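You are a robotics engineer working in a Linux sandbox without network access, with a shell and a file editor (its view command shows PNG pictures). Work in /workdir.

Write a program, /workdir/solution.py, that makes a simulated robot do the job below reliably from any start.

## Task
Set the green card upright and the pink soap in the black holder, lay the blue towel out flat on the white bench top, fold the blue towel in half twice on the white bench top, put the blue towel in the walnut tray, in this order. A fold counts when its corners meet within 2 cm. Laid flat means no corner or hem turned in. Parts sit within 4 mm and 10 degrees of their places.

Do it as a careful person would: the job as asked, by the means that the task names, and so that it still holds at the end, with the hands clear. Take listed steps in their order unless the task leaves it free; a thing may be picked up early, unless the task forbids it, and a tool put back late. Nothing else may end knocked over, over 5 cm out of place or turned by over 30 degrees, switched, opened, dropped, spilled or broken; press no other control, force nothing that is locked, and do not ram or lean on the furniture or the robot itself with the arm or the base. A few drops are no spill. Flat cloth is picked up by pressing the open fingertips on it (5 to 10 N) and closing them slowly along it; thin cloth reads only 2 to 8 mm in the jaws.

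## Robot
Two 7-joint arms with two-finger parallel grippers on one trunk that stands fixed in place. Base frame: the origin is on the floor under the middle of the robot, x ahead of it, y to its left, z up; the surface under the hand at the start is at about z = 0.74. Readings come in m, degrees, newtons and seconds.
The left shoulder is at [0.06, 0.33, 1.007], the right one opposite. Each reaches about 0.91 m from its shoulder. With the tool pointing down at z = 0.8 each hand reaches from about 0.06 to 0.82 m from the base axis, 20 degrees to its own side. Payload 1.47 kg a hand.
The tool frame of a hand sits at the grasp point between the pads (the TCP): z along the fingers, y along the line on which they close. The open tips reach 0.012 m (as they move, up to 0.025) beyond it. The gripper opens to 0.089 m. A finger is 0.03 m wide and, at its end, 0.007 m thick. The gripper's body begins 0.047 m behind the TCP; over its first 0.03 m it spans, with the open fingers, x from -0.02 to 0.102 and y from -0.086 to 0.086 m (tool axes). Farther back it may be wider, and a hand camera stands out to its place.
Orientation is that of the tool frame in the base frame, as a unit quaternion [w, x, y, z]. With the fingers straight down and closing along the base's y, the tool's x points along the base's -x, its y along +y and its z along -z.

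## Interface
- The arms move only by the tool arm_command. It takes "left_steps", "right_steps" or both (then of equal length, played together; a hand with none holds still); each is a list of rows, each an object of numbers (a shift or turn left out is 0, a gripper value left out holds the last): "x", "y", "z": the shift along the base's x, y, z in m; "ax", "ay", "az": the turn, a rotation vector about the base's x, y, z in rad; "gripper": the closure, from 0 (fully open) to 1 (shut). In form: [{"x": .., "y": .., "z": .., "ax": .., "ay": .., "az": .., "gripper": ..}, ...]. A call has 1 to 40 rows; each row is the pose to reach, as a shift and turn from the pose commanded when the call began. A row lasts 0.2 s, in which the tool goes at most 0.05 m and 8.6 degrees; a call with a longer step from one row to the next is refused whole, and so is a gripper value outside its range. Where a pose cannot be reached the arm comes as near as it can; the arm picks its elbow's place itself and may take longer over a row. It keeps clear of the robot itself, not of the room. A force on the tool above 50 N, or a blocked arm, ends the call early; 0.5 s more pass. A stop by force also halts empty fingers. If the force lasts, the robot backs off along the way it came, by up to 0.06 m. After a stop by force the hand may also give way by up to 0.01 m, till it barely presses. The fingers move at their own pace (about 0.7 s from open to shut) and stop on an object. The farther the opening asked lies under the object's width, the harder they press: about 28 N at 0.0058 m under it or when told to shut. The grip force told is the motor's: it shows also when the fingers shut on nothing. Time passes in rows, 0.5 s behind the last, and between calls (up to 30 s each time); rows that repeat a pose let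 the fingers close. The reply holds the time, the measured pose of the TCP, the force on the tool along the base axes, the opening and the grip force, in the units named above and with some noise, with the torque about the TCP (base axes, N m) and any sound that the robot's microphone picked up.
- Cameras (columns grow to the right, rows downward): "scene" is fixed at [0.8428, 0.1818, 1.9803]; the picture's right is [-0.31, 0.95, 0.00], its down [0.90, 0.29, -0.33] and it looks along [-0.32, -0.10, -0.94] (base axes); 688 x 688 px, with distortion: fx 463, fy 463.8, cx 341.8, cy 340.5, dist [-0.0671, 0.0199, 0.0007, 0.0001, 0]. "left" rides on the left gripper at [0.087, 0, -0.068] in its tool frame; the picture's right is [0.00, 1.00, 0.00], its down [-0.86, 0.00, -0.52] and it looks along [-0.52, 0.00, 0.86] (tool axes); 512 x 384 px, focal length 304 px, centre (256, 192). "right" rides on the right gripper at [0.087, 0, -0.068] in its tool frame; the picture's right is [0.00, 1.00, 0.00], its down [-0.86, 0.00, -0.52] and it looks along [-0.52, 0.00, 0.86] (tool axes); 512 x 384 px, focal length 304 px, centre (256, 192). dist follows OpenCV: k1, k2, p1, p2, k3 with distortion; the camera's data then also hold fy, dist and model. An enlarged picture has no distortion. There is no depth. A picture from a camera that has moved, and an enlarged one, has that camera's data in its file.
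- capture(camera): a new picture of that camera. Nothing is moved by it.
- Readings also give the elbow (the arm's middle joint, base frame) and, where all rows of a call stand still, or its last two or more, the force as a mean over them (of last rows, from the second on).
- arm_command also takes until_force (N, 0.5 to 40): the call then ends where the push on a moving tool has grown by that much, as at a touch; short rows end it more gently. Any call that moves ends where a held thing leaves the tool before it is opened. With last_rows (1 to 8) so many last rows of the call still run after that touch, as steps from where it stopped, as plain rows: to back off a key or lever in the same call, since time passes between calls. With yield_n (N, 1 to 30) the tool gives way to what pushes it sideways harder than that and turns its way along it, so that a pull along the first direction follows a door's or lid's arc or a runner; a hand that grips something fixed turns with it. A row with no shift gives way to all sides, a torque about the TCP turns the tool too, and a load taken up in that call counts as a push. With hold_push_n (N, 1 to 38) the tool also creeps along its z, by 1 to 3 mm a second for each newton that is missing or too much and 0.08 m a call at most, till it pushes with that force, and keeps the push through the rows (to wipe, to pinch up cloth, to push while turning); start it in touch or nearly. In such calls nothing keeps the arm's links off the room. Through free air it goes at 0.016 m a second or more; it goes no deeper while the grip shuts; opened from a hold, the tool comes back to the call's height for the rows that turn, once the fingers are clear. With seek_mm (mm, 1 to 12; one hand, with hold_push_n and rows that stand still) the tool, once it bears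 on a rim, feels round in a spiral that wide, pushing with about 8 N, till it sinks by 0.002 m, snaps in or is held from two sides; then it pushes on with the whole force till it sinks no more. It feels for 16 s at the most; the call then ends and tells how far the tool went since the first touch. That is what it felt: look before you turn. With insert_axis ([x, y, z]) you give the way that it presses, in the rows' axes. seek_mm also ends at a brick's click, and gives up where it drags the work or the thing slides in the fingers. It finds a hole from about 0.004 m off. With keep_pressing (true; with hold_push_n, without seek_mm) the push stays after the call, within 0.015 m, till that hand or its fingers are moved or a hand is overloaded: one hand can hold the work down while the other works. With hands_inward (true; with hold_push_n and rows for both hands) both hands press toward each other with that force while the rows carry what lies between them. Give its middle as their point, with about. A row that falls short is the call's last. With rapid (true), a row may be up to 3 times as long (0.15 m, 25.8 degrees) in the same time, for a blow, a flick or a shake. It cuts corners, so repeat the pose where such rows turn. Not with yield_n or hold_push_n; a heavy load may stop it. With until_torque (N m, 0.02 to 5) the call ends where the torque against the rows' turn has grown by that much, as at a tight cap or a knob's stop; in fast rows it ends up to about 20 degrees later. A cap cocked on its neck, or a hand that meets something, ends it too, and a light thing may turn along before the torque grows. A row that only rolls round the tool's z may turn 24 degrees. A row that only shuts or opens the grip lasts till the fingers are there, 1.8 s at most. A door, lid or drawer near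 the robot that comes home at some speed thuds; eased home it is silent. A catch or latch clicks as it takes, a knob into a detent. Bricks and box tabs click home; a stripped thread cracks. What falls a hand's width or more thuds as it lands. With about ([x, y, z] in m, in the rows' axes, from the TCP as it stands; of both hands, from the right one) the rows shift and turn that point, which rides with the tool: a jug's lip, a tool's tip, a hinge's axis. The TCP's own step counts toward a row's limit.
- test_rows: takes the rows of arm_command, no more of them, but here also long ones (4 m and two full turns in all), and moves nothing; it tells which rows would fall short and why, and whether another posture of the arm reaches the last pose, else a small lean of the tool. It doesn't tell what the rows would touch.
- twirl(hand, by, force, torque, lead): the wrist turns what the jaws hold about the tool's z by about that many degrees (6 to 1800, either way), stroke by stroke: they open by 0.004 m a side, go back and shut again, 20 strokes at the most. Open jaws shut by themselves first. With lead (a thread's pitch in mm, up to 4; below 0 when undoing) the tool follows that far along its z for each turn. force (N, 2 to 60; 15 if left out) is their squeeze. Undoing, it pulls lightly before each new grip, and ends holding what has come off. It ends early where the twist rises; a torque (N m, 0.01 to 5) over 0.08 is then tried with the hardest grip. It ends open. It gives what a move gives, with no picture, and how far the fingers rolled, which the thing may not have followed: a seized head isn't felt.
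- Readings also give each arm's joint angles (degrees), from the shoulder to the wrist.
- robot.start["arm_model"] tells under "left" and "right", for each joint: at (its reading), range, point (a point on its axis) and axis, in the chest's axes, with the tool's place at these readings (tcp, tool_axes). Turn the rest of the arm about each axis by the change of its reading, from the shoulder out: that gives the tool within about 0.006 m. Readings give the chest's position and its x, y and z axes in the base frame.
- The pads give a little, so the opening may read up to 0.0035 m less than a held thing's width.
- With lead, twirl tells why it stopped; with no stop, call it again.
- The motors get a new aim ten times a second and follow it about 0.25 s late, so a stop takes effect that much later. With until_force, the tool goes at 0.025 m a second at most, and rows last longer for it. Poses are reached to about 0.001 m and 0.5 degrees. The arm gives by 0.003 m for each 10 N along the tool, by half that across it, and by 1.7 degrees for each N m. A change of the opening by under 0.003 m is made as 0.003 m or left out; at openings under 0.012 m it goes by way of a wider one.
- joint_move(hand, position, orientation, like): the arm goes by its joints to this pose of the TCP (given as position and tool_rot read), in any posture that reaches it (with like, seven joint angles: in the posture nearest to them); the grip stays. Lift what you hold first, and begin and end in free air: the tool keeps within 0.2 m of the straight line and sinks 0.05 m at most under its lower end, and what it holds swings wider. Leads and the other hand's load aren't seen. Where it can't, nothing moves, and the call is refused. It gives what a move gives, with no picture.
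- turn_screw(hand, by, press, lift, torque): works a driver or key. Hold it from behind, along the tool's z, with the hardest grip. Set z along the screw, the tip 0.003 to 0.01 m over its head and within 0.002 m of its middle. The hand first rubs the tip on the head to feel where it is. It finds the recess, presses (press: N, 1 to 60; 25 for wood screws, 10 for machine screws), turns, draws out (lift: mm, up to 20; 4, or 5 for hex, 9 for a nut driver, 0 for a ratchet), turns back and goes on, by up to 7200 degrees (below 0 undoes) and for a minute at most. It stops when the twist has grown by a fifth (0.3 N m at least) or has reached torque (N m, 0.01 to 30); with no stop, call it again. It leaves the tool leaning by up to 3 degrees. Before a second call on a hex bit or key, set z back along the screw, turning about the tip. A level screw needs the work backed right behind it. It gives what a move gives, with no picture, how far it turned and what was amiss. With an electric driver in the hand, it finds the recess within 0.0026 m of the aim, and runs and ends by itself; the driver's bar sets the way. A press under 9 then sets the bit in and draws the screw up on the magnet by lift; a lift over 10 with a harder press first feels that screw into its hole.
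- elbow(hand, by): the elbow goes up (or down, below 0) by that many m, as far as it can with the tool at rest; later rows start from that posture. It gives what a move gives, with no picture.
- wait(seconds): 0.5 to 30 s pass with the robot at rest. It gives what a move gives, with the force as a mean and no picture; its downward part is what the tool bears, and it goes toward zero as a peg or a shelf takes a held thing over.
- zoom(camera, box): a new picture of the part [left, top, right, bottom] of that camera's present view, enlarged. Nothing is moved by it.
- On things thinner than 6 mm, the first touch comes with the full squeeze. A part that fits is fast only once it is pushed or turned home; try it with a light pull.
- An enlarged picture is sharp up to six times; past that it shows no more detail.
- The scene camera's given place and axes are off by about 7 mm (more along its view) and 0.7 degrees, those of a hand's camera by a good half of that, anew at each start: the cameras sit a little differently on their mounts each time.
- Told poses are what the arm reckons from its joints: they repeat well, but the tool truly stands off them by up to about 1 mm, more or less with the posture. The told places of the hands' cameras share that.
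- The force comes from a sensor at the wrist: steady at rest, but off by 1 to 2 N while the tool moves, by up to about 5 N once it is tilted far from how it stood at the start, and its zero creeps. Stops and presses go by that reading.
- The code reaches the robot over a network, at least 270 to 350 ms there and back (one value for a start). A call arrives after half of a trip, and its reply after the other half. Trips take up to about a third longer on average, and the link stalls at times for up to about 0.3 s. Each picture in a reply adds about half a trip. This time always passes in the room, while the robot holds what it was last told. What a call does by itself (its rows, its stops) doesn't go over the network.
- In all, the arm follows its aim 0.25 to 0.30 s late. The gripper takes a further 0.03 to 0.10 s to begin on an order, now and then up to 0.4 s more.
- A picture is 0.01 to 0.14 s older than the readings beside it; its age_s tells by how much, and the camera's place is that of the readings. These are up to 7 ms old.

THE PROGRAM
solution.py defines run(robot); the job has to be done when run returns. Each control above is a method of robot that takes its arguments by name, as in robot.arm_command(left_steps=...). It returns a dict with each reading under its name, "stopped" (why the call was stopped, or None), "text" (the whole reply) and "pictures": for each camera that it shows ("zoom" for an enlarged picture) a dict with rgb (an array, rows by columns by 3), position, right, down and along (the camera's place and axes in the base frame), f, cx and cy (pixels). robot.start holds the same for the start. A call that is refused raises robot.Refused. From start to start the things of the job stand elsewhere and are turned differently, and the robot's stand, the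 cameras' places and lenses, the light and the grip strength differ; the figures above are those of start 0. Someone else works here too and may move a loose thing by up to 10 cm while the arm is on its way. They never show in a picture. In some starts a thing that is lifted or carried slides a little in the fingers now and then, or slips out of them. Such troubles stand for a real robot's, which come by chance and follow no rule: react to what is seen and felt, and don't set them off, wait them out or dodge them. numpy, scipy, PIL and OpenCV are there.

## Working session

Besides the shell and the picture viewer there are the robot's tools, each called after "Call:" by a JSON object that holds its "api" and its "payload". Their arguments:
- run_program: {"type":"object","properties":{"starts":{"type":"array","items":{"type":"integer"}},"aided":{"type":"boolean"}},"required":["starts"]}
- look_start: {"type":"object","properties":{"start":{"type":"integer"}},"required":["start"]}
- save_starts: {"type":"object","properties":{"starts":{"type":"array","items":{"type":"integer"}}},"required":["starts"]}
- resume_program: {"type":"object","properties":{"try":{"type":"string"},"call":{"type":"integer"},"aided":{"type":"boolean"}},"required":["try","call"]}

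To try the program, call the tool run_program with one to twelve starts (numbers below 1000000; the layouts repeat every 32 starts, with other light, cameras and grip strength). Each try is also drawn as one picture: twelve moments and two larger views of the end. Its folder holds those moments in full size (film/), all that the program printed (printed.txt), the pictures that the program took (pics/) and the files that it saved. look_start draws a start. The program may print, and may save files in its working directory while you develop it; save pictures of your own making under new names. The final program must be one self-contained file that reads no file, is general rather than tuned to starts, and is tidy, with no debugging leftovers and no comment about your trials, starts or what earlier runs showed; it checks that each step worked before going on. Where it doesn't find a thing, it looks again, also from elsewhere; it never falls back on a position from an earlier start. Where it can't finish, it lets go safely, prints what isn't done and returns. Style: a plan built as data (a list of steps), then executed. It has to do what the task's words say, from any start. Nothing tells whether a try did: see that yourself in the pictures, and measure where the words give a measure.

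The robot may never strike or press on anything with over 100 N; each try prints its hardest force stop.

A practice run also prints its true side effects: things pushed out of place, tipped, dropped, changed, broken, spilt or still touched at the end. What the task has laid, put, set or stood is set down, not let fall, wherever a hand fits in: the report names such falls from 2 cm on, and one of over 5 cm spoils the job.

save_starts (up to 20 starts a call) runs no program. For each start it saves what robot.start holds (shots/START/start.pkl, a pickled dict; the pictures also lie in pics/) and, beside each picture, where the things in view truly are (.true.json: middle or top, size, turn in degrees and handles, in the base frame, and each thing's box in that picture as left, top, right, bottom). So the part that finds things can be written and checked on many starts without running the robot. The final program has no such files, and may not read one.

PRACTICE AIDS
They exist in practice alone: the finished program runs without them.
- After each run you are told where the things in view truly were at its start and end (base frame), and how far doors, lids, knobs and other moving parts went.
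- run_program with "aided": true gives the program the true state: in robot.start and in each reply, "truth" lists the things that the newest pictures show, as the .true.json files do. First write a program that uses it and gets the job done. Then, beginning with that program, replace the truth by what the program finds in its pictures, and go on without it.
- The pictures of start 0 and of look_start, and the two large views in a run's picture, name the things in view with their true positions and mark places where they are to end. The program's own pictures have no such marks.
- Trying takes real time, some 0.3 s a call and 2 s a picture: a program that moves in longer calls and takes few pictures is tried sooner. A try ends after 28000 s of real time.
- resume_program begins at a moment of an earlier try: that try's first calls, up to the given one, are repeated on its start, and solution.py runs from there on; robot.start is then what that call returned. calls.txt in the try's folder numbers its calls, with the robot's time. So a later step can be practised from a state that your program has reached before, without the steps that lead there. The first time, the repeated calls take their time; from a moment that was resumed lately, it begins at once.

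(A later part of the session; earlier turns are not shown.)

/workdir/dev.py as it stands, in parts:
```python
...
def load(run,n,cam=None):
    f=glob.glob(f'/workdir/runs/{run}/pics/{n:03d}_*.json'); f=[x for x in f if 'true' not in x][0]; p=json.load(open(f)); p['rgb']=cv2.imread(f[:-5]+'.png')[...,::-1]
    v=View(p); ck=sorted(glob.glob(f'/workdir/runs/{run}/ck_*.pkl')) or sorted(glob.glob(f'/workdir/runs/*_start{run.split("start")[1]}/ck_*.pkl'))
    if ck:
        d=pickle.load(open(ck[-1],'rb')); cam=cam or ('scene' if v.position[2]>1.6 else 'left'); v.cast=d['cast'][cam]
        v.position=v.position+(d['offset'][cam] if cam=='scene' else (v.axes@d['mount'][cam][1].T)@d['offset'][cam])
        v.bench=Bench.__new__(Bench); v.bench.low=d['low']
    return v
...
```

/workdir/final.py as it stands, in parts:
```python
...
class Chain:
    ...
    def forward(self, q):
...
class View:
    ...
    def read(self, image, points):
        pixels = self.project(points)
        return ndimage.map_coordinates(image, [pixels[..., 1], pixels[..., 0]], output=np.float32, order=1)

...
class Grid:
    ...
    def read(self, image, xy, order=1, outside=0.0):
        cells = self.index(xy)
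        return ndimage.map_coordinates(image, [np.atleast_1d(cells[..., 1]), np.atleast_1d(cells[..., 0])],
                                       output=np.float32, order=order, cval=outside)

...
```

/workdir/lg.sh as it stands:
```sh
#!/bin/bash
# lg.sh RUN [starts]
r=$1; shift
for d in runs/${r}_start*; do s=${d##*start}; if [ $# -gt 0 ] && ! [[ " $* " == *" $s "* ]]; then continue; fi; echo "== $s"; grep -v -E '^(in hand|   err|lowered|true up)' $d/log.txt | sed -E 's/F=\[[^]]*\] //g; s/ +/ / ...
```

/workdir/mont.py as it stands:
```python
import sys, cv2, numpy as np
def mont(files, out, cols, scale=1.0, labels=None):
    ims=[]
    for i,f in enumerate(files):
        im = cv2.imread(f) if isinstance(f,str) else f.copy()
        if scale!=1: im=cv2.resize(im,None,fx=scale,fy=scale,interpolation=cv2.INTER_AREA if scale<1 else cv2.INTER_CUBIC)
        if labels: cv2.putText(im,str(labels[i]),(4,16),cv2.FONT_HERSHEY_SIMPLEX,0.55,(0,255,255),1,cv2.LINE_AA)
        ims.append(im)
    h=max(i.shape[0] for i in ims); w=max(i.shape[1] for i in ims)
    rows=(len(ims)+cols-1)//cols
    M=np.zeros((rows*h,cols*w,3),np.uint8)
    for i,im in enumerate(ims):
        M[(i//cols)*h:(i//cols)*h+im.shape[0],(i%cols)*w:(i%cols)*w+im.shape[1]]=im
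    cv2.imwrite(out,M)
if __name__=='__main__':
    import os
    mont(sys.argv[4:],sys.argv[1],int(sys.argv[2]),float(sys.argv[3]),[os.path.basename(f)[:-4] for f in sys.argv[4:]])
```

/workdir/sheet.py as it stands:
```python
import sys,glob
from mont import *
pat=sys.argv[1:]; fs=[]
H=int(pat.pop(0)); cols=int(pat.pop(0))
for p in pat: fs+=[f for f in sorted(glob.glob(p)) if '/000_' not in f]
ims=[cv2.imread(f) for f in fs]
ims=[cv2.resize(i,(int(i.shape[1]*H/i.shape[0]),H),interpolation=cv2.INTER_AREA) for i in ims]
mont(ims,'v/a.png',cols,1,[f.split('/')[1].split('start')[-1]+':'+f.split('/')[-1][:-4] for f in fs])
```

```bash
cd /workdir; W=200 ./lg.sh 112 3 21 | grep -v -E 'survey|again|raised'
```

```text
== 21
[0 rt0] CK 0 STEP 0 get ready
[26 rt25] CK 13 STEP 1 set the green card upright in the 
seated green card 1.0 [ 2.1609 -0.299 1.9487] 1.9194754990956344 -0.12419576987167602
[94 rt86] CK 47 STEP 2 set the pink soap in the black hol
seated pink soap 1.0 [-0.6418 -4.5843 2.6901] 0.04380271929185468 1.2466051867548344
[148 rt141] CK 80 STEP 3 lay the blue towel out flat
 flat site 0.13 [0.6 0.11] 0
[153 rt148] look 83 area 0.31 open 0.32 | 0.3 #2 d8
 hem 99 []
 close 85 left doubt 0.2 moved [-2. 8.] #2 d1.1
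[168.5 rt168] pinched lean [0] l: p=[0.594 0.32 0.743] o=0.0059 r: p=[ 0.301 -0.52 1.001] o=0.0396
 elbow left [-44.5 26.4 50.7 110.1 -24.7 55.1 39.4]
 -> [ -6.7 17.8 8.3 111.1 -3.2 51.3 24.7] clock: 172.2 left_position: [0.5904, 0.3209, 0.8696] left_tool_rot: [0.0, 0.982, 0.187, 0.0] left_ft_force: [-0.6, 0.3, 
 HELD l #2 d14 o4.8
[182 rt204] look 93 area 0.36 open 0.37 | 2.4 #0 d4 | 4.2 #1 d41 | 5.1 #3 d7
 TRAIL 93 second l #2 open 0.37 q3 -6 D r0.19 z 4 in 7 dbt 5.1 | B r0.29 z 3 in 7 - | C r0.46 z15 in 1 dbt 2.4
 second 9.5 [12. 9.5 15.1 13.3]
 close 95 right doubt 1.7 moved [1. 7.] #0 d3.3
[194.3 rt230] pinched lean [0] l: p=[0.664 0.416 0.813] o=0.0048 r: p=[ 0.608 -0.01 0.744] o=0.0064
 elbow right [ 4.1 42.5 37. 80.8 -26.3 65.4 125.9]
 -> [ 18.5 37.8 15.9 81.5 -10.7 62.1 117.3] clock: 197.6 left_position: [0.6643, 0.4162, 0.8753] left_tool_rot: [-0.003, 0.173, 0.985, 0.0] left_ft_force: [-0.5, 0.
 HELD l #2 d13 o4.8 r #0 d23 o5.3
[207.9 rt266] stretched 0.501 l: p=[0.308 0.361 1.2 ] o=0.0044 r: p=[ 0.307 -0.139 1.199] o=0.0053
 wide left {'left': (np.float64(0.3), [0.57, 0.1], 20), 'right': (np.float64(0.2), [0.51, 0.1], 180)}
[223 rt303] look 107 area 0.57 open 0.59 | 0.1 #1 d4 | 0.2 #3 d6
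 TRAIL 107 second l #2 open 0.59 q3 8 D r0.25 z 4 in 6 dbt 0.2 | B r0.40 z 3 in 4 dbt 0.1 | C r0.51 z16 in 1 dbt39.0
 second 1.4 [2.9 1.4]
 close 109 right doubt 0.2 moved [-6. 3.] #3 d3.5
[240.1 rt339] pinched lean [0] l: p=[0.607 0.376 0.765] o=0.0044 r: p=[0.487 0.172 0.742] o=0.0079
 HELD l #2 d14 o4.4 r #3 d15 o6.8
[248.5 rt363] stretched 0.267 stopped in row 7 (right hand): the force on the tool changed by as muc l: p=[0.309 0.245 1.201] o=0.0044 r: p=[ 0.308 -0.022 1.2 ] o=0.0064
[265 rt393] look 122 area 0.90 open 0.92 | 0.1 #0 d2 | 0.1 #1 d6 | 2.4 #3 d24 | 4.8 #2 d26
 flat? [ -3. -32. -4. -38. -39. -22.] 0.985 1.025
 TRUE open 0.92 top 0.758
FAILED lay the blue towel out flat
[265 rt393] CK 122 STEP 3 lay the blue towel out flat
 flat site 0.12 [0.59 0.11] 0
[265 rt397] look 123 area 0.90 open 0.92 | 0.0 #0 d2 | 0.1 #1 d6 | 2.4 #3 d24 | 4.6 #2 d26
 hem 1.5 [47.3 1.5]
 close 125 left doubt 0.0 moved [-1. 8.] #1 d1.3
 close 126 right doubt 0.1 moved [1. 2.] #0 d2.8
[285.3 rt421] pinched lean [0, 0] l: p=[0.43 0.246 0.743] o=0.0064 r: p=[ 0.419 -0.008 0.743] o=0.0079
 elbow left [-25. -12.2 37.8 144.4 10.3 45.7 88.9]
 -> [-24.9 -12.2 37.8 144.5 10.3 45.7 89. ] clock: 288.3 left_position: [0.4265, 0.2462, 0.871] left_tool_rot: [0.0, 0.743, 0.669, 0.001] left_ft_force: [0.0, 0.1, 
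 elbow right [-19.1 18.6 64.2 122.8 -22.1 50.7 148.8]
 -> [-11.8 14.9 56. 123.1 -16.6 49.4 144.7] clock: 289.8 left_position: [0.4265, 0.2461, 0.871] left_tool_rot: [0.0, 0.743, 0.669, 0.001] left_ft_force: [-0.1, -0.1
 HELD l #1 d16 o4.4 r #0 d20 o6.8
[295.9 rt450] stretched 0.264 stopped in row 5 (right hand): the force on the tool changed by as muc l: p=[0.304 0.243 1.2 ] o=0.0044 r: p=[ 0.305 -0.021 1.2 ] o=0.0064
[316 rt490] look 142 area 1.00 open 1.0 | 0.0 #0 d6 | 0.0 #1 d7 | 0.1 #3 d4 | 0.1 #2 d8
 flat? [-2. 2. -2. 1. 2. -1.] 0.989 1.026
 TRUE open 1.0 top 0.749
[316 rt490] CK 142 STEP 4 fold the blue towel in half
[316 rt491] look 143 area 1.00 open 1.0 | 0.0 #0 d7 | 0.0 #1 d7 | 0.1 #2 d8 | 0.1 #3 d4
 close 145 left doubt 0.0 moved [-2. 8.] #2 d0.8
 close 146 right doubt 0.0 moved [-1. -0.] #3 d2.3
[334.6 rt520] pinched lean [0, 0] l: p=[0.403 0.247 0.743] o=0.0073 r: p=[ 0.4 -0.011 0.743] o=0.0073
 TEXT 149 clock: 337.8 left_position: [0.2544, 0.2508, 0.788] left_tool_rot: [0.004, 0.724, 0.69, 0.002] left_ft_force: [-0.2, 0.1, 0.1] left_ft_torque: [-0.05, -0.05, 0.0] left_opening: 0.0059 left_f
TROUBLE an arm fell short
 elbow left [-133.2 58. 152.6 172.1 -25.8 64.4 130.2]
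 -> [-145.6 54.1 166.1 172.8 -13.1 60.7 119.8] clock: 341.4 left_position: [0.2549, 0.2504, 0.8746] left_tool_rot: [0.003, 0.724, 0.69, 0.002] left_ft_force: [0.2, 0.4
 elbow right [-14.1 -35.7 71.4 142.7 40.8 57.6 119.5]
 -> [ 12.4 -16.5 47.4 145. 16.2 47.4 138.5] clock: 343.1 left_position: [0.2549, 0.2503, 0.8746] left_tool_rot: [0.003, 0.724, 0.69, 0.002] left_ft_force: [-0.1, 0.
[362 rt573] look 160 area 0.48 open 0.5 | 0.1 #0 d147 | 0.1 #1 d146 | 0.1 #2 d9 | 0.4 #3 d6
 sides [290.7 245.3 191.9 252.1] filled 1.056 yaw -1 [0.596 0.104]
[362 rt573] TRUE top-base L,R [[107, -50], [99, 55]] z [4, 3, 8, 9] open 0.5
FAILED fold the blue towel in half
[362 rt574] look 161 area 0.48 open 0.5 | 0.0 #0 d149 | 0.1 #2 d8 | 0.1 #1 d148 | 0.8 #3 d6
 flat? [ 3. -192. -98. -184. -186. -175.] 0.985 1.057
[362 rt574] TRUE top-base L,R [[107, -50], [99, 55]] z [4, 3, 8, 9] open 0.5
[362 rt574] CK 161 STEP 3 lay the blue towel out flat
STOPPED
== 3
[0 rt0] CK 0 STEP 0 get ready
[20 rt20] CK 13 STEP 1 set the green card upright in the 
seated green card 1.0 [ 1.0154 -0.38 -0.1839] 1.8433244681289738 -0.5477455524519996
[80 rt78] CK 48 STEP 2 set the pink soap in the black hol
seated pink soap 1.0 [-0.7278 -4.4222 1.9346] 0.25896417934139093 0.18846158573609273
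[118 rt113] CK 70 STEP 3 lay the blue towel out flat
 flat site 0.0 [0.51 0.01] 0
[128 rt122] look 74 area 0.30 open 0.3 | 0.9 #2 d7
 hem 99 []
 close 76 right doubt 0.6 moved [ 7. -4.] #2 d1.1
[143.6 rt144] pinched lean [0] l: p=[0.3 0.52 1. ] o=0.0396 r: p=[0.389 0.153 0.743] o=0.0076
 elbow right [ 17.8 36.2 47.3 95.9 -30. 61.2 20.5]
 -> [ 31.6 30.1 29.1 96.7 -17. 57.7 12.5] clock: 146.7 left_position: [0.3003, 0.5196, 1.025] left_tool_rot: [-0.002, 0.944, 0.329, -0.001] left_ft_force: [0.3, -
 HELD r #2 d20 o6.5
 elbow right [ 31.4 29.6 29.3 96.5 -16.8 58.3 12.4]
 -> [45. 27.1 12.8 96.8 -7.2 57. 6.3] clock: 149.5 left_position: [0.3003, 0.5196, 1.025] left_tool_rot: [-0.002, 0.944, 0.329, -0.001] left_ft_force: [0.4, -
[160 rt183] look 86 area 0.40 open 0.43 | 0.4 #0 d15 | 2.4 #1 d9 | 4.3 #1 d22
 TRAIL 86 second r #2 open 0.43 q3 15 D r0.08 z 3 in 31 - | B r0.39 z10 in 4 dbt 2.4 | C r0.39 z 3 in 9 dbt 0.4
 second 5.6 [ 7.1 5.6 9.7 11.5 13.6 15. ]
 close 88 left doubt 3.3 moved [17. -9.] #0 d20.9
[170.8 rt205] pinched lean [0] l: p=[0.514 0.103 0.75 ] o=0.0137 r: p=[ 0.714 -0.199 0.78 ] o=0.0065
 elbow left [ -5.6 16.3 34.2 116.3 -12. 51.1 162.7]
 -> [ -5.6 16.3 34.2 116.3 -12. 51.1 162.6] clock: 174.3 left_position: [0.5127, 0.1042, 0.8707] left_tool_rot: [-0.003, 0.442, 0.897, 0.002] left_ft_force: [0.8, -
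 HELD r #2 d13 o6.5 l #1 d63 o13.7
[181.7 rt229] stretched 0.409 stopped in row 9 (left hand): the force on the tool changed by as much l: p=[0.223 0.217 1.2 ] o=0.0127 r: p=[ 0.223 -0.192 1.199] o=0.0065
 wide right {'left': (np.float64(0.5), [0.55, 0.01], 50), 'right': (np.float64(0.4), [0.55, 0.03], -60)}
[198 rt267] look 100 area 0.73 open 0.74 | 0.0 #0 d11 | 0.0 #3 d8 | 3.8 #1 d82
 TRAIL 100 second r #2 open 0.74 q3 -0 D r0.21 z 3 in 4 dbt 0.0 | B r0.40 z10 in 37 - | C r0.49 z 4 in 9 dbt 0.0
 second 0.9 [0.9 2.7]
 close 102 left doubt 0.1 moved [ 4. -2.] #3 d3.0
[208.0 rt288] pinched lean [0] l: p=[0.389 0.009 0.743] o=0.0053 r: p=[ 0.446 -0.179 0.766] o=0.0065
 elbow left [-59.7 -24.8 100. 126.5 31.2 53.3 133.1]
 -> [-65.8 -15. 108.2 127.6 19.1 49.2 141.9] clock: 210.9 left_position: [0.3858, 0.0102, 0.8709] left_tool_rot: [0.0, 0.562, 0.827, -0.001] left_ft_force: [0.7, -0.
 HELD r #2 d12 o6.5 l #3 d16 o4.3
[216.5 rt309] stretched 0.226 stopped in row 5 (left hand): the force on the tool changed by as much l: p=[0.224 0.126 1.2 ] o=0.0043 r: p=[ 0.223 -0.101 1.2 ] o=0.0065
[234 rt343] look 117 area 0.61 open 0.61 | 0.0 #0 d3 | 2.2 #3 d32
 flat? [-139. -74. -60. -49. -92. -121.] 0.985 1.115
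[234 rt343] TRUE top-base L,R [[353, 39], [268, -116]] z [3, 3, 35, 10] open 0.61
FAILED lay the blue towel out flat
[234 rt343] CK 117 STEP 3 lay the blue towel out flat
 flat site 0.13 [0.53 0.07] 5
[234 rt346] look 118 area 0.61 open 0.61 | 0.0 #0 d3 | 2.3 #3 d32
 hem 99 []
 close 120 right doubt 0.0 moved [ 2. -3.] #0 d1.5
[249.2 rt360] pinched lean [0] l: p=[0.3 0.519 1. ] o=0.0404 r: p=[0.355 0.088 0.742] o=0.0056
 HELD r #0 d18 o5.3
[263 rt397] look 128 area 0.46 open 0.49 | 0.0 #1 d5
 TRAIL 128 second r #0 open 0.49 q3 -10 D r0.23 z 3 in 4 dbt 0.0 | B r0.28 z 3 in 55 - | C r0.44 z 9 in 2 - 
 second 0.7 [2.1 0.7]
 close 130 left doubt 0.1 moved [ 3. -2.] #1 d1.2
[279.4 rt438] pinched lean [6] l: p=[0.7 0.016 0.747] o=0.0072 r: p=[ 0.719 -0.189 0.782] o=0.0043
 elbow left [ 5. 57. 37.7 57.5 -27.4 68.2 120.1]
 -> [ 15.7 52.5 15.7 58. -7.3 65.5 111.9] clock: 282.4 left_position: [0.6977, 0.0208, 0.8678] left_tool_rot: [0.061, 0.74, 0.669, -0.028] left_ft_force: [0.5, 0.
 HELD r #0 d17 o4.3 l #1 d19 o6.5
[290.3 rt467] stretched 0.268 stopped in row 9 (right hand): the force on the tool changed by as muc l: p=[0.227 0.18 1.2 ] o=0.0065 r: p=[ 0.252 -0.087 1.2 ] o=0.0043
[306 rt496] look 145 area 0.99 open 1.0 | 0.0 #3 d4 | 0.0 #0 d6 | 0.0 #1 d3 | 0.0 #2 d1
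 flat? [ 0. -5. -4. 0. 0. -5.] 0.985 1.03
 TRUE open 1.0 top 0.753
[306 rt496] CK 145 STEP 4 fold the blue towel in half
[306 rt497] look 146 area 0.99 open 1.0 | 0.0 #3 d4 | 0.0 #0 d6 | 0.0 #1 d3 | 0.0 #2 d1
 close 148 left doubt 0.1 moved [-2. 0.] #2 d0.4
 close 149 right doubt 0.1 moved [-0. -3.] #3 d1.5
[322.3 rt520] pinched lean [0, 0] l: p=[0.326 0.188 0.743] o=0.0065 r: p=[ 0.355 -0.065 0.743] o=0.0108
 close 154 left doubt 0.0 moved [ 1. 10.] #1 d2.3
 close 155 right doubt 0.0 moved [13. 4.] #0 d2.0
[341 rt562] look 163 area 0.50 open 0.52 | 0.0 #2 d218 | 0.0 #3 d223 | 1.8 #3 d4
 sides [292.6 217.4 288.9 218.3] filled 1.032 yaw 7 [0.525 0.085]
[341 rt562] TRUE top-base L,R [[-6, 3], [0, 8]] z [3, 3, 14, 10] open 0.52
 layers 164 scene est [[1, -6], [1, -6], [2, -5]] 6.1 | true [[0, 8]] SPREAD 8.1 top err [-5, 4]
 layers 165 scene est [[8, -5], [8, -5], [-1, 0]] 9.7 | true [[-6, 3]] SPREAD 6.3 top err [-5, 2]
[341 rt565] look 166 area 0.50 open 0.52 | 0.1 #2 d218 | 0.1 #3 d223 | 1.9 #3 d4
 second fold (np.float64(5.910400536875541), ('right', 'left'), 6, {'right': 180, 'left': 180})
 close 169 right doubt 0.4 moved [-1. -6.] #0 d222.9
 close 170 left doubt 3.0 moved [ 4. -5.] #0 d1.5
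[364.1 rt599] pinched lean [15, 16] l: p=[ 0.631 -0.014 0.746] o=0.0067 r: p=[ 0.461 -0.033 0.749] o=0.0065
 close 174 right doubt 3.4 moved [-2. -6.] #2 d218.7
 close 175 left doubt 7.1 moved [ 4. -2.] #1 d0.9
 OVER rel [[-6, 3], [-9, -70], [-8, -58]] z [3, 13, 50, 80] hands [[-20, -58], [-190, -59]] seen [1.0, -1.0] base [619.0, 244.0] [0.0056, 0.0036]
 layers 180 left est [[7, 24], [6, 25], [4, 26]] 26.3 | true [[-6, 3], [1, 2], [2, -24]] SPREAD 28.2 top err [-10, 3]
 overhang 5.1
 layers 184 left est [[12, 18], [8, 25], [6, 25]] 26.2 | true [[-6, 3], [1, 2], [2, -24]] SPREAD 28.2 top err [-11, 2]
 layers 189 left est [[7, 14], [2, 22], [2, 22]] 21.8 | true [[-7, 3], [0, 2], [2, -19]] SPREAD 23.7 top err [-6, 1]
 layers 194 left est [[2, 13], [-3, 21], [-3, 21]] 21.0 | true [[-6, 3], [0, 3], [6, -19]] SPREAD 24.4 top err [-4, 2]
 layers 199 left est [[0, 10], [-5, 18], [-5, 18]] 19.2 | true [[-7, 2], [-1, 3], [7, -17]] SPREAD 23.3 top err [-3, 2]
 layers 204 left est [[-2, 8], [-5, 13], [-7, 14]] 15.3 | true [[-5, 1], [0, 2], [8, -13]] SPREAD 18.4 top err [-3, 2]
 layers 209 left est [[1, 1], [-4, 11], [-6, 12]] 13.6 | true [[-6, 1], [-1, 3], [7, -10]] SPREAD 16.6 top err [-3, 0]
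[442 rt746] look 216 area 0.25 open 0.27 | 0.1 #0 d132 | 0.1 #2 d257 | 3.1 #2 d217 | 5.4 #3 d3
 sides [143.8 213. 142.3 218.4] filled 1.042 yaw 21 [0.53 0.186]
[442 rt746] TRUE layers [[0, 0], [-5, 3], [0, 3], [4, -9]] z [3, 7, 14, 22] # [1, 2, 3, 0] SPREAD 15.3 open 0.27 top 0.77
 layers 217 scene est [[-2, 8], [-3, 10], [-3, 10]] 10.0 | true [[-5, 3], [0, 3], [4, -9]] SPREAD 15.3 top err [-5, 4]
[442 rt747] CK 217 STEP 6 put the blue towel in the walnut t
[442 rt748] look 218 area 0.25 open 0.27 | 0.0 #0 d131 | 0.2 #2 d257 | 3.3 #2 d217 | 5.4 #3 d4
 carrier [(np.float64(153.02809175327405), 'left', 180), (np.float64(23.60355816255244), 'right', 180)]
[457.3 rt764] pinched lean [14] l: p=[0.301 0.52 1. ] o=0.0391 r: p=[0.538 0.177 0.748] o=0.0168
[475 rt815] look 230 area 0.25 open 0.26 | 1.6 #0 d128 | 3.1 #2 d219 | 3.8 #2 d255
 layers 232 right est [[-2, 12], [-2, 12], [-4, 13]] 13.7 | true [[-2, 1], [6, 1], [11, -12]] SPREAD 18.4 top err [-3, -1]
 layers 237 right est [[1, -1], [-4, 12], [-5, 13]] 15.3 | true [[-2, 1], [6, 2], [12, -12]] SPREAD 19.2 top err [-3, 0]
 layers 242 right est [[1, 0], [-5, 12], [-7, 13]] 15.1 | true [[-2, 0], [6, 2], [12, -9]] SPREAD 17.0 top err [-2, -1]
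[502 rt870] look 247 area 0.26 open 0.27 | 0.1 #0 d128 | 0.6 #2 d259 | 3.0 #2 d216
 over the rim -24.7
[502 rt871] look 248 area 0.26 open 0.27 | 0.1 #0 d127 | 0.3 #2 d258 | 3.0 #2 d215
 sides [140.1 218.3 142.5 219.3] filled 1.079 yaw 10 [ 0.509 -0.337]
[502 rt871] TRUE layers [[0, 0], [-2, 0], [6, 2], [11, -10]] z [8, 14, 23, 26] # [1, 2, 3, 0] SPREAD 17.0 open 0.27 top 0.78
 layers 249 scene est [[1, 1], [-4, 15], [-6, 16]] 17.2 | true [[-2, 0], [6, 2], [11, -10]] SPREAD 17.0 top err [-4, 1]
[502 rt873] END []
```

```bash
cd /workdir; W=200 ./lg.sh 112 10 14 | grep -v -E 'survey|again|raised|elbow|^ ->'; cat > t26.py <<'EOF'
exec(open('/workdir/dev.py').read())
s=pickle.load(open(sorted(glob.glob('shots/*/start.pkl'))[0],'rb'))
class R: start=s
rig=Rig(R); ch=rig.chain['left']; print(np.degrees(ch.limits).round().tolist())
for q4 in (30,60,90,120,140,150,160,165,172):
    P=ch.forward(np.radians([0,0,0,q4,0,80,0]))[2]; print(q4,np.linalg.norm(P[5]-P[0]).round(3))
EOF
python3 t26.py
```

```text
== 10
[0 rt0] CK 0 STEP 0 get ready
[22 rt22] CK 13 STEP 1 set the green card upright in the 
seated green card 1.0 [-0.659 -0.2883 0.6905] 1.743139624599826 -0.4057661512567847
[70 rt66] CK 40 STEP 2 set the pink soap in the black hol
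seated pink soap 1.0 [ 0.6171 -3.92 2.4519] 0.29911510401797425 0.06898294355107737
[110 rt103] CK 61 STEP 3 lay the blue towel out flat
 flat site 0.05 [0.51 0.19] 0
[115 rt109] look 64 area 0.29 open 0.29 | 0.5 #2 d1 | 5.7 #2 d125
 hem 99 []
 close 66 left doubt 0.6 moved [0. 2.] #2 d1.3
[125.8 rt121] pinched lean [0] l: p=[0.513 0.318 0.744] o=0.006 r: p=[ 0.3 -0.521 1. ] o=0.0396
 HELD l #2 d19 o6.0
 TEXT 72 clock: 138.0 left_position: [0.19, 0.2387, 0.8119] left_tool_rot: [-0.001, 0.765, 0.644, 0.0] left_ft_force: [0.4, 0.3, -0.1] left_ft_torque: [-0.06, -0.05, -0.01] left_opening: 0.0053 left_f
[138 rt156] look 73 area 0.35 open 0.35 | 3.8 #0 d2
 TRAIL 73 second l #2 open 0.35 q3 -74 D r0.11 z 3 in 36 - | B r0.35 z11 in 7 - | C r0.40 z 6 in 3 dbt 3.8
 second 13.7 [14.2 13.7]
 close 75 right doubt 3.3 moved [3. 2.] #0 d2.2
[151.1 rt184] pinched lean [0] l: p=[0.19 0.239 0.787] o=0.0053 r: p=[0.552 0.17 0.748] o=0.0056
 HELD l #2 d19 o5.3 r #1 d36 o5.3
[165.9 rt220] stretched 0.398 stopped in row 7 (left hand): the force on the tool changed by as much l: p=[0.217 0.386 1.2 ] o=0.0048 r: p=[ 0.219 -0.012 1.2 ] o=0.0036
 wide left {'left': (np.float64(1.0), [0.43, 0.08], 180), 'right': (np.float64(0.4), [0.52, 0.2], -30)}
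[182 rt266] look 89 area 0.75 open 0.75 | 0.1 #1 d1 | 0.3 #0 d5 | 1.4 #3 d36
 TRAIL 89 second l #2 open 0.75 q3 -36 D r0.13 z 3 in 6 - | B r0.39 z-2 in 1 dbt 0.1 | C r0.45 z14 in 5 dbt 0.3
 second 13.6 [17.1 13.6]
 close 91 right doubt 0.0 moved [ 2. -2.] #3 d38.1
[194.9 rt296] pinched lean [4] l: p=[0.297 0.272 0.766] o=0.0053 r: p=[0.448 0.27 0.745] o=0.0083
 HELD l #2 d20 o5.3 r #3 d22 o7.7
[210.2 rt347] stretched 0.200 stopped in row 2 (left hand): the force on the tool changed by as much l: p=[0.217 0.288 1.2 ] o=0.0053 r: p=[0.218 0.087 1.199] o=0.006
[228 rt380] look 109 area 0.43 open 0.44 | 3.8 #0 d45 | 5.4 #0 d5
 flat? [-130. -45. -83. -132. -178. -98.] 0.985 0.936
[228 rt380] TRUE top-base L,R [[-296, -82], [-357, 46]] z [3, 11, 3, 3] open 0.44
FAILED lay the blue towel out flat
[228 rt380] CK 109 STEP 3 lay the blue towel out flat
 flat site 0.05 [0.51 0.19] 0
[228 rt383] look 110 area 0.43 open 0.44 | 3.4 #0 d44 | 5.2 #0 d5 | 5.9 #1 d7
 hem 99 []
 close 112 left doubt 1.8 moved [ 8. -2.] #0 d46.9
[242.1 rt396] pinched lean [0] l: p=[0.338 0.145 0.746] o=0.0077 r: p=[ 0.301 -0.52 1. ] o=0.0396
 HELD l #0 d32 o6.0
 TEXT 120 clock: 257.4 left_position: [0.1861, 0.2311, 0.8115] left_tool_rot: [0.002, 0.996, 0.085, -0.001] left_ft_force: [0.3, 0.1, -0.1] left_ft_torque: [-0.09, 0.01, -0.01] left_opening: 0.0048 le
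[257 rt447] look 121 area 0.41 open 0.41 | 3.3 #3 d7
 TRAIL 121 second l #0 open 0.41 q3 -75 D r0.14 z 3 in 70 - | B r0.37 z 8 in 6 dbt 3.3 | C r0.38 z 3 in 1 dbt 8.4
 second 10.9 [13.5 10.9]
 close 123 right doubt 4.3 moved [ 4. -4.] #3 d1.3
[269.0 rt475] pinched lean [0] l: p=[0.186 0.231 0.787] o=0.0048 r: p=[0.529 0.154 0.75 ] o=0.0053
 HELD l #0 d30 o4.8 r #3 d25 o4.8
[281.8 rt510] stretched 0.367 stopped in row 6 (right hand): the force on the tool changed by as muc l: p=[0.224 0.375 1.199] o=0.0044 r: p=[0.224 0.008 1.201] o=0.0044
 wide left {'left': (np.float64(0.9), [0.42, 0.1], 180), 'right': (np.float64(0.3), [0.51, 0.22], -30)}
[298 rt557] look 137 area 0.55 open 0.56 | 0.1 #3 d6 | 0.1 #2 d7
 TRAIL 137 second l #0 open 0.56 q3 -15 D r0.16 z 3 in 42 - | B r0.36 z 6 in 1 dbt 0.1 | C r0.44 z 8 in 8 dbt 0.1
 second 99 []
 TEXT 139 clock: 308.4 left_position: [0.2108, 0.2273, 0.8309] left_tool_rot: [-0.004, 0.457, 0.889, 0.001] left_ft_force: [0.2, -0.1, 0.0] left_ft_torque: [-0.01, 0.03, 0.09] left_opening: 0.0044 lef
[308.4 rt583] trouble an arm fell short l: p=[0.211 0.227 0.806] o=0.0044 r: p=[ 0.301 -0.52 1. ] o=0.0405
 TEXT 141 clock: 317.8 left_position: [0.2112, 0.227, 0.8319] left_tool_rot: [0.0, 0.459, 0.889, 0.004] left_ft_force: [0.2, 0.2, -0.3] left_ft_torque: [-0.05, 0.04, 0.1] left_opening: 0.0044 left_fin
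[317.8 rt608] trouble an arm fell short l: p=[0.211 0.227 0.807] o=0.0044 r: p=[ 0.301 -0.52 1. ] o=0.0405
 TEXT 143 clock: 327.9 left_position: [0.1843, 0.2316, 0.81] left_tool_rot: [-0.002, 0.768, 0.641, -0.001] left_ft_force: [0.5, 0.1, -0.1] left_ft_torque: [-0.06, -0.06, 0.02] left_opening: 0.0044 lef
[328 rt639] look 144 area 0.38 open 0.38 | 3.2 #2 d5 | 3.4 #3 d120
 TRAIL 144 second l #0 open 0.38 q3 -75 D r0.21 z23 in 29 - | B r0.36 z14 in 19 - | C r0.41 z 7 in 7 dbt 3.2
 second 10.6 [13.1 10.6 12.8 17.1]
 close 146 right doubt 3.1 moved [ 5. -0.] #2 d0.4
[339.7 rt667] pinched lean [3] l: p=[0.184 0.232 0.785] o=0.0044 r: p=[0.565 0.175 0.746] o=0.0065
 HELD l #0 d28 o4.4 r #2 d18 o6.0
[353.8 rt705] stretched 0.388 stopped in row 5 (left hand): the force on the tool changed by as much l: p=[0.224 0.384 1.199] o=0.0044 r: p=[ 0.224 -0.004 1.2 ] o=0.006
 wide right {'left': (np.float64(1.0), [0.42, 0.09], 180), 'right': (np.float64(0.4), [0.52, 0.2], -30)}
[372 rt758] look 160 area 0.41 open 0.46 | 2.4 #1 d85
 TRAIL 160 second r #2 open 0.46 q3 -5 D r0.02 z55 in 13 - | B r0.36 z 3 in 57 - | C r0.36 z 3 in 4 dbt 6.5
 second 99 []
[383 rt788] look 163 area 0.30 open 0.35 | 0.4 #0 d99 | 5.7 #1 d114
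 TRAIL 163 second r #2 open 0.35 q3 3 D r0.02 z61 in 27 - | B r0.26 z 3 in 44 - | C r0.34 z15 in 5 dbt 6.4
 second 7.6 [7.6 7.7]
 close 165 left doubt 0.1 moved [ 5. -9.] #0 d88.1
[393.2 rt820] pinched lean [0] l: p=[0.447 0.23 0.746] o=0.0065 r: p=[0.77 0.037 0.781] o=0.006
 HELD r #2 d15 o6.0 l #0 d59 o4.8
[403.8 rt853] stretched 0.412 stopped in row 8 (right hand): the force on the tool changed by as muc l: p=[0.223 0.396 1.2 ] o=0.0044 r: p=[ 0.225 -0.016 1.201] o=0.006
 wide left {'left': (np.float64(1.0), [0.41, 0.08], 180), 'right': (np.float64(0.5), [0.51, 0.19], -30)}
[421 rt904] look 178 area 0.48 open 0.49 | 0.1 #1 d4 | 1.7 #3 d123 | 3.5 #2 d7
 TRAIL 178 second l #0 open 0.49 q3 31 D r0.17 z 6 in 6 dbt 0.1 | B r0.40 z24 in 11 - | C r0.43 z 3 in 5 dbt 3.5
 second 6.1 [6.1 8.1]
 close 180 right doubt 0.0 moved [ 4. -1.] #1 d0.7
[433.2 rt937] pinched lean [0] l: p=[0.284 0.283 0.766] o=0.0044 r: p=[0.426 0.23 0.743] o=0.006
 HELD l #0 d61 o4.4 r #1 d16 o5.3
[444.3 rt973] stretched 0.194 stopped in row 2 (left hand): the force on the tool changed by as much l: p=[0.224 0.287 1.2 ] o=0.0048 r: p=[0.224 0.092 1.2 ] o=0.0053
[461 rt1009] look 196 area 0.75 open 0.73 | 0.1 #2 d6 | 0.4 #1 d5 | 4.5 #3 d61 | 5.9 #0 d76
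 flat? [-55. 7. -83. -70. -70. -60.] 0.985 1.101
 TRUE open 0.73 top 0.779
FAILED lay the blue towel out flat
[461 rt1009] CK 196 STEP 3 lay the blue towel out flat
 flat site 0.05 [0.51 0.19] 0
[461 rt1013] look 197 area 0.75 open 0.73 | 0.2 #2 d6 | 0.3 #1 d5 | 5.4 #3 d61 | 5.7 #0 d76
 hem 99 []
 close 199 left doubt 0.4 moved [4. 1.] #1 d2.9
[476.2 rt1027] pinched lean [0] l: p=[0.713 0.11 0.743] o=0.0056 r: p=[ 0.3 -0.52 1. ] o=0.0405
 HELD l #1 d16 o5.3
 TEXT 206 clock: 489.8 left_position: [0.2108, 0.2272, 0.8326] left_tool_rot: [-0.002, 0.46, 0.888, -0.001] left_ft_force: [0.5, 0.4, -0.3] left_ft_torque: [-0.07, 0.05, 0.09] left_opening: 0.0044 lef
[489.8 rt1064] trouble an arm fell short l: p=[0.211 0.227 0.808] o=0.0044 r: p=[ 0.3 -0.52 1. ] o=0.0405
 TEXT 208 clock: 499.2 left_position: [0.2116, 0.2268, 0.832] left_tool_rot: [-0.002, 0.459, 0.889, 0.001] left_ft_force: [0.3, 0.0, -0.4] left_ft_torque: [-0.02, 0.02, 0.08] left_opening: 0.0044 left
[499.2 rt1089] trouble an arm fell short l: p=[0.212 0.227 0.807] o=0.0044 r: p=[ 0.3 -0.52 1. ] o=0.0405
 TEXT 210 clock: 509.5 left_position: [0.1851, 0.2315, 0.8116] left_tool_rot: [0.002, 0.768, 0.641, -0.002] left_ft_force: [0.7, 0.3, 0.0] left_ft_torque: [-0.07, -0.01, 0.03] left_opening: 0.0044 lef
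[510 rt1120] look 211 area 0.48 open 0.48 | 1.1 #0 d37
 TRAIL 211 second l #1 open 0.48 q3 -75 D r0.22 z 3 in 15 - | B r0.38 z 9 in 5 dbt27.6 | C r0.31 z 3 in 18 - 
 second 5.5 [5.5 8.2]
 close 213 right doubt 1.8 moved [ 1. -7.] #0 d29.6
[522.3 rt1144] pinched lean [0] l: p=[0.185 0.232 0.787] o=0.0044 r: p=[0.392 0.278 0.744] o=0.006
 HELD l #1 d17 o4.4 r #0 d7 o6.0
[537.2 rt1183] stretched 0.221 stopped in row 4 (right hand): the force on the tool changed by as muc l: p=[0.224 0.301 1.2 ] o=0.0048 r: p=[0.224 0.08 1.2 ] o=0.006
[554 rt1214] look 229 area 0.92 open 0.91 | 0.0 #1 d1 | 0.0 #2 d5 | 0.0 #3 d6 | 1.2 #0 d12
 flat? [ 1. -72. -6. 6. -32. -29.] 0.985 1.041
 TRUE open 0.91 top 0.767
FAILED lay the blue towel out flat
[554 rt1214] CK 229 STEP 3 lay the blue towel out flat
STOPPED
== 14
[0 rt0] CK 0 STEP 0 get ready
[23 rt22] CK 13 STEP 1 set the green card upright in the 
seated green card 1.0 [-3.2581 -0.606 1.4348] 1.6272863023481337 0.11880323728064468
FAILED set the green card upright in the black holder
[76 rt69] CK 40 STEP 1 set the green card upright in the 
seated green card 1.0 [-0.5611 -0.5377 1.6592] 1.5723082106892012 0.15440976027554143
[108 rt97] CK 59 STEP 2 set the pink soap in the black hol
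TROUBLE the pink soap is not in the hand
FAILED set the pink soap in the black holder
[124 rt112] CK 70 STEP 2 set the pink soap in the black hol
TROUBLE stopped in row 3 (left hand): the held thing left the tool
FAILED set the pink soap in the black holder
[143 rt128] CK 80 STEP 2 set the pink soap in the black hol
TROUBLE the pink soap is not in the hand
FAILED set the pink soap in the black holder
[156 rt140] CK 88 STEP 2 set the pink soap in the black hol
seated pink soap 1.0 [ 0.8459 -0.0767 2.9364] 0.16679730388415046 0.8037462755659988
[205 rt188] CK 116 STEP 3 lay the blue towel out flat
 flat site 0.42 [ 0.62 -0.03] 0
[211 rt196] look 119 area 0.24 open 0.25 | 0.9 #0 d81 | 1.0 #2 d4
 hem 99 []
 close 121 right doubt 0.5 moved [-3. 0.] #2 d3.1
[223.1 rt211] pinched lean [0] l: p=[0.3 0.521 0.999] o=0.0396 r: p=[ 0.677 -0.094 0.743] o=0.0036
 HELD r #2 d40 o3.6
[236 rt244] look 129 area 0.43 open 0.44 | 0.2 #3 d3 | 3.3 #0 d18 | 4.2 #1 d3
 TRAIL 129 second r #2 open 0.44 q3 11 D r0.24 z 3 in 4 dbt 0.2 | B r0.32 z12 in 1 dbt 4.2 | C r0.42 z 3 in 2 dbt 3.3
 second 0.9 [ 0.9 3.4 12.7 13.2 14.6 12.7]
 close 131 left doubt 0.2 moved [-2. 2.] #3 d2.1
[252.9 rt282] pinched lean [0] l: p=[0.419 0.044 0.743] o=0.0072 r: p=[ 0.319 -0.152 0.781] o=0.0033
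 HELD r #2 d40 o3.3 l #3 d16 o6.3
[263.6 rt309] stretched 0.256 stopped in row 8 (left hand): the force on the tool changed by as much l: p=[0.334 0.101 1.199] o=0.0063 r: p=[ 0.333 -0.154 1.2 ] o=0.0033
[283 rt356] look 146 area 1.02 open 1.0 | 0.0 #2 d3 | 0.0 #0 d3 | 0.1 #1 d2 | 0.3 #3 d3
 flat? [-1. 1. -7. 5. 6. -5.] 1.001 1.027
 TRUE open 1.0 top 0.748
[283 rt356] CK 146 STEP 4 fold the blue towel in half
[283 rt357] look 147 area 1.02 open 1.0 | 0.0 #0 d3 | 0.0 #1 d2 | 0.1 #2 d4 | 0.3 #3 d4
 close 149 left doubt 0.0 moved [-5. 3.] #0 d1.3
 close 150 right doubt 0.0 moved [-4. -1.] #1 d0.6
[301.1 rt386] pinched lean [0, 0] l: p=[0.422 0.109 0.743] o=0.0063 r: p=[ 0.423 -0.15 0.743] o=0.0051
 close 155 left doubt 0.5 moved [-14. 11.] #3 d4.1
 close 156 right doubt 0.0 moved [-13. 3.] #2 d1.3
[321 rt433] look 164 area 0.51 open 0.53 | 0.0 #3 d217 | 0.1 #2 d2 | 0.1 #0 d3 | 0.1 #2 d219
 sides [294.2 218.7 295.7 217.6] filled 1.031 yaw -0 [ 0.533 -0.02 ]
[321 rt433] TRUE top-base L,R [[2, 5], [0, 6]] z [12, 14, 4, 5] open 0.53
 layers 165 scene est [[-2, -3], [0, -2], [1, 0]] 3.5 | true [[0, 6]] SPREAD 6.0 top err [0, -3]
 layers 166 scene est [[1, -2], [0, 0], [-2, 1]] 3.5 | true [[2, 5]] SPREAD 5.4 top err [1, -3]
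[321 rt437] look 167 area 0.51 open 0.53 | 0.0 #3 d217 | 0.0 #0 d3 | 0.1 #2 d2 | 0.1 #2 d219
 second fold (np.float64(6.6883748514621), ('left', 'right'), 0, {'left': 180, 'right': 180})
 close 170 left doubt 0.1 moved [-5. -2.] #2 d223.1
 close 171 right doubt 1.8 moved [-0. -3.] #2 d1.1
[341.3 rt458] pinched lean [14, 14] l: p=[ 0.448 -0.129 0.746] o=0.0093 r: p=[ 0.62 -0.128 0.745] o=0.0129
 close 175 left doubt 0.3 moved [-7. -3.] #3 d222.4
 close 176 right doubt 0.2 moved [-2. -1.] #0 d0.5
 OVER rel [[2, 4], [-4, -59], [-3, -59]] z [5, 11, 55, 79] hands [[-19, -54], [-191, -56]] seen [2.0, 4.0] base [639.0, 127.0] [0.012, 0.0087]
 layers 181 right est [[12, 6], [8, 15], [7, 16]] 17.3 | true [[2, 4], [1, 9], [-4, -9]] SPREAD 18.7 top err [-5, 2]
 overhang 5.3
 layers 185 left est [[12, 8], [6, 16], [5, 17]] 17.6 | true [[2, 4], [1, 9], [-4, -9]] SPREAD 18.7 top err [-2, 2]
 layers 190 left est [[12, 7], [5, 17], [5, 17]] 17.7 | true [[2, 4], [0, 9], [-5, -9]] SPREAD 18.7 top err [-2, 3]
 layers 195 left est [[11, 8], [6, 16], [4, 17]] 17.4 | true [[1, 3], [-1, 8], [-5, -9]] SPREAD 17.5 top err [-2, 2]
[389 rt541] look 199 area 0.26 open 0.27 | 0.1 #2 d141 | 0.2 #2 d251 | 3.0 #1 d4
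 sides [140.9 214.8 152.2 213.4] filled 1.067 yaw 6 [0.535 0.067]
[389 rt541] TRUE layers [[0, 0], [1, 3], [0, 8], [-6, -8]] z [3, 9, 18, 21] # [3, 0, 1, 2] SPREAD 17.5 open 0.27 top 0.773
 layers 200 scene est [[6, 15], [5, 16], [5, 16]] 17.1 | true [[1, 3], [0, 8], [-6, -8]] SPREAD 17.5 top err [1, -2]
[389 rt543] CK 200 STEP 6 put the blue towel in the walnut t
[389 rt544] look 201 area 0.26 open 0.27 | 0.1 #2 d141 | 0.1 #2 d252 | 3.1 #1 d4
 carrier [(np.float64(319.5049466607811), 'left', 180), (np.float64(60.14273239911808), 'right', 180)]
[404.2 rt572] pinched lean [14] l: p=[0.3 0.52 1. ] o=0.0393 r: p=[0.539 0.055 0.749] o=0.0168
[425 rt648] look 214 area 0.26 open 0.26 | 0.8 #2 d241 | 1.9 #2 d125 | 5.1 #3 d1
 layers 216 right est [[7, 31], [7, 31], [5, 32]] 32.4 | true [[4, -24], [3, -19], [-1, -35]] SPREAD 35.2 top err [-3, 0]
 layers 221 right est [[4, 27], [4, 27], [2, 28]] 28.2 | true [[6, -23], [4, -18], [3, -32]] SPREAD 32.4 top err [-2, 0]
 layers 226 right est [[0, 24], [0, 24], [-2, 25]] 25.2 | true [[7, -23], [6, -16], [7, -28]] SPREAD 29.0 top err [-3, -1]
 layers 231 right est [[0, 18], [0, 18], [-2, 20]] 19.9 | true [[7, -18], [4, -8], [7, -23]] SPREAD 24.0 top err [-3, -1]
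 layers 236 right est [[2, 9], [1, 11], [-1, 12]] 11.8 | true [[10, -14], [4, 0], [6, -12]] SPREAD 17.1 top err [-2, -1]
 layers 241 right est [[9, -7], [2, 9], [0, 9]] 18.2 | true [[9, -13], [3, -1], [5, -10]] SPREAD 16.2 top err [-2, -1]
[483 rt760] look 246 area 0.25 open 0.25 | 1.0 #2 d251 | 1.6 #0 d125 | 4.1 #1 d5
 over the rim -5.4
[483 rt761] look 247 area 0.25 open 0.25 | 1.4 #2 d250 | 1.9 #0 d123 | 4.0 #1 d4
 sides [137.6 211.9 131.9 213.3] filled 1.145 yaw -4 [ 0.688 -0.313]
[483 rt761] TRUE layers [[0, 0], [7, -15], [3, -2], [4, -11]] z [8, 14, 16, 26] # [3, 0, 1, 2] SPREAD 16.2 open 0.25 top 0.783
 layers 248 scene est [[0, 12], [-1, 14], [-5, 15]] 16.1 | true [[7, -15], [3, -2], [4, -11]] SPREAD 16.2 top err [1, -6]
[483 rt762] END []
[[-175.0, 175.0], [-116.0, 118.0], [-175.0, 175.0], [-3.0, 181.0], [-175.0, 175.0], [-95.0, 178.0], [-175.0, 175.0]]
30 0.648
60 0.615
90 0.542
120 0.431
140 0.342
150 0.293
160 0.242
165 0.217
172 0.18
```

```bash
cd /workdir; python3 sheet.py 330 6 'runs/112_start10/o_*.png' 'runs/112_start3/o_1[012]*.png'; ls runs/112_start10/o_*.png | wc -l
```

```text
15
```

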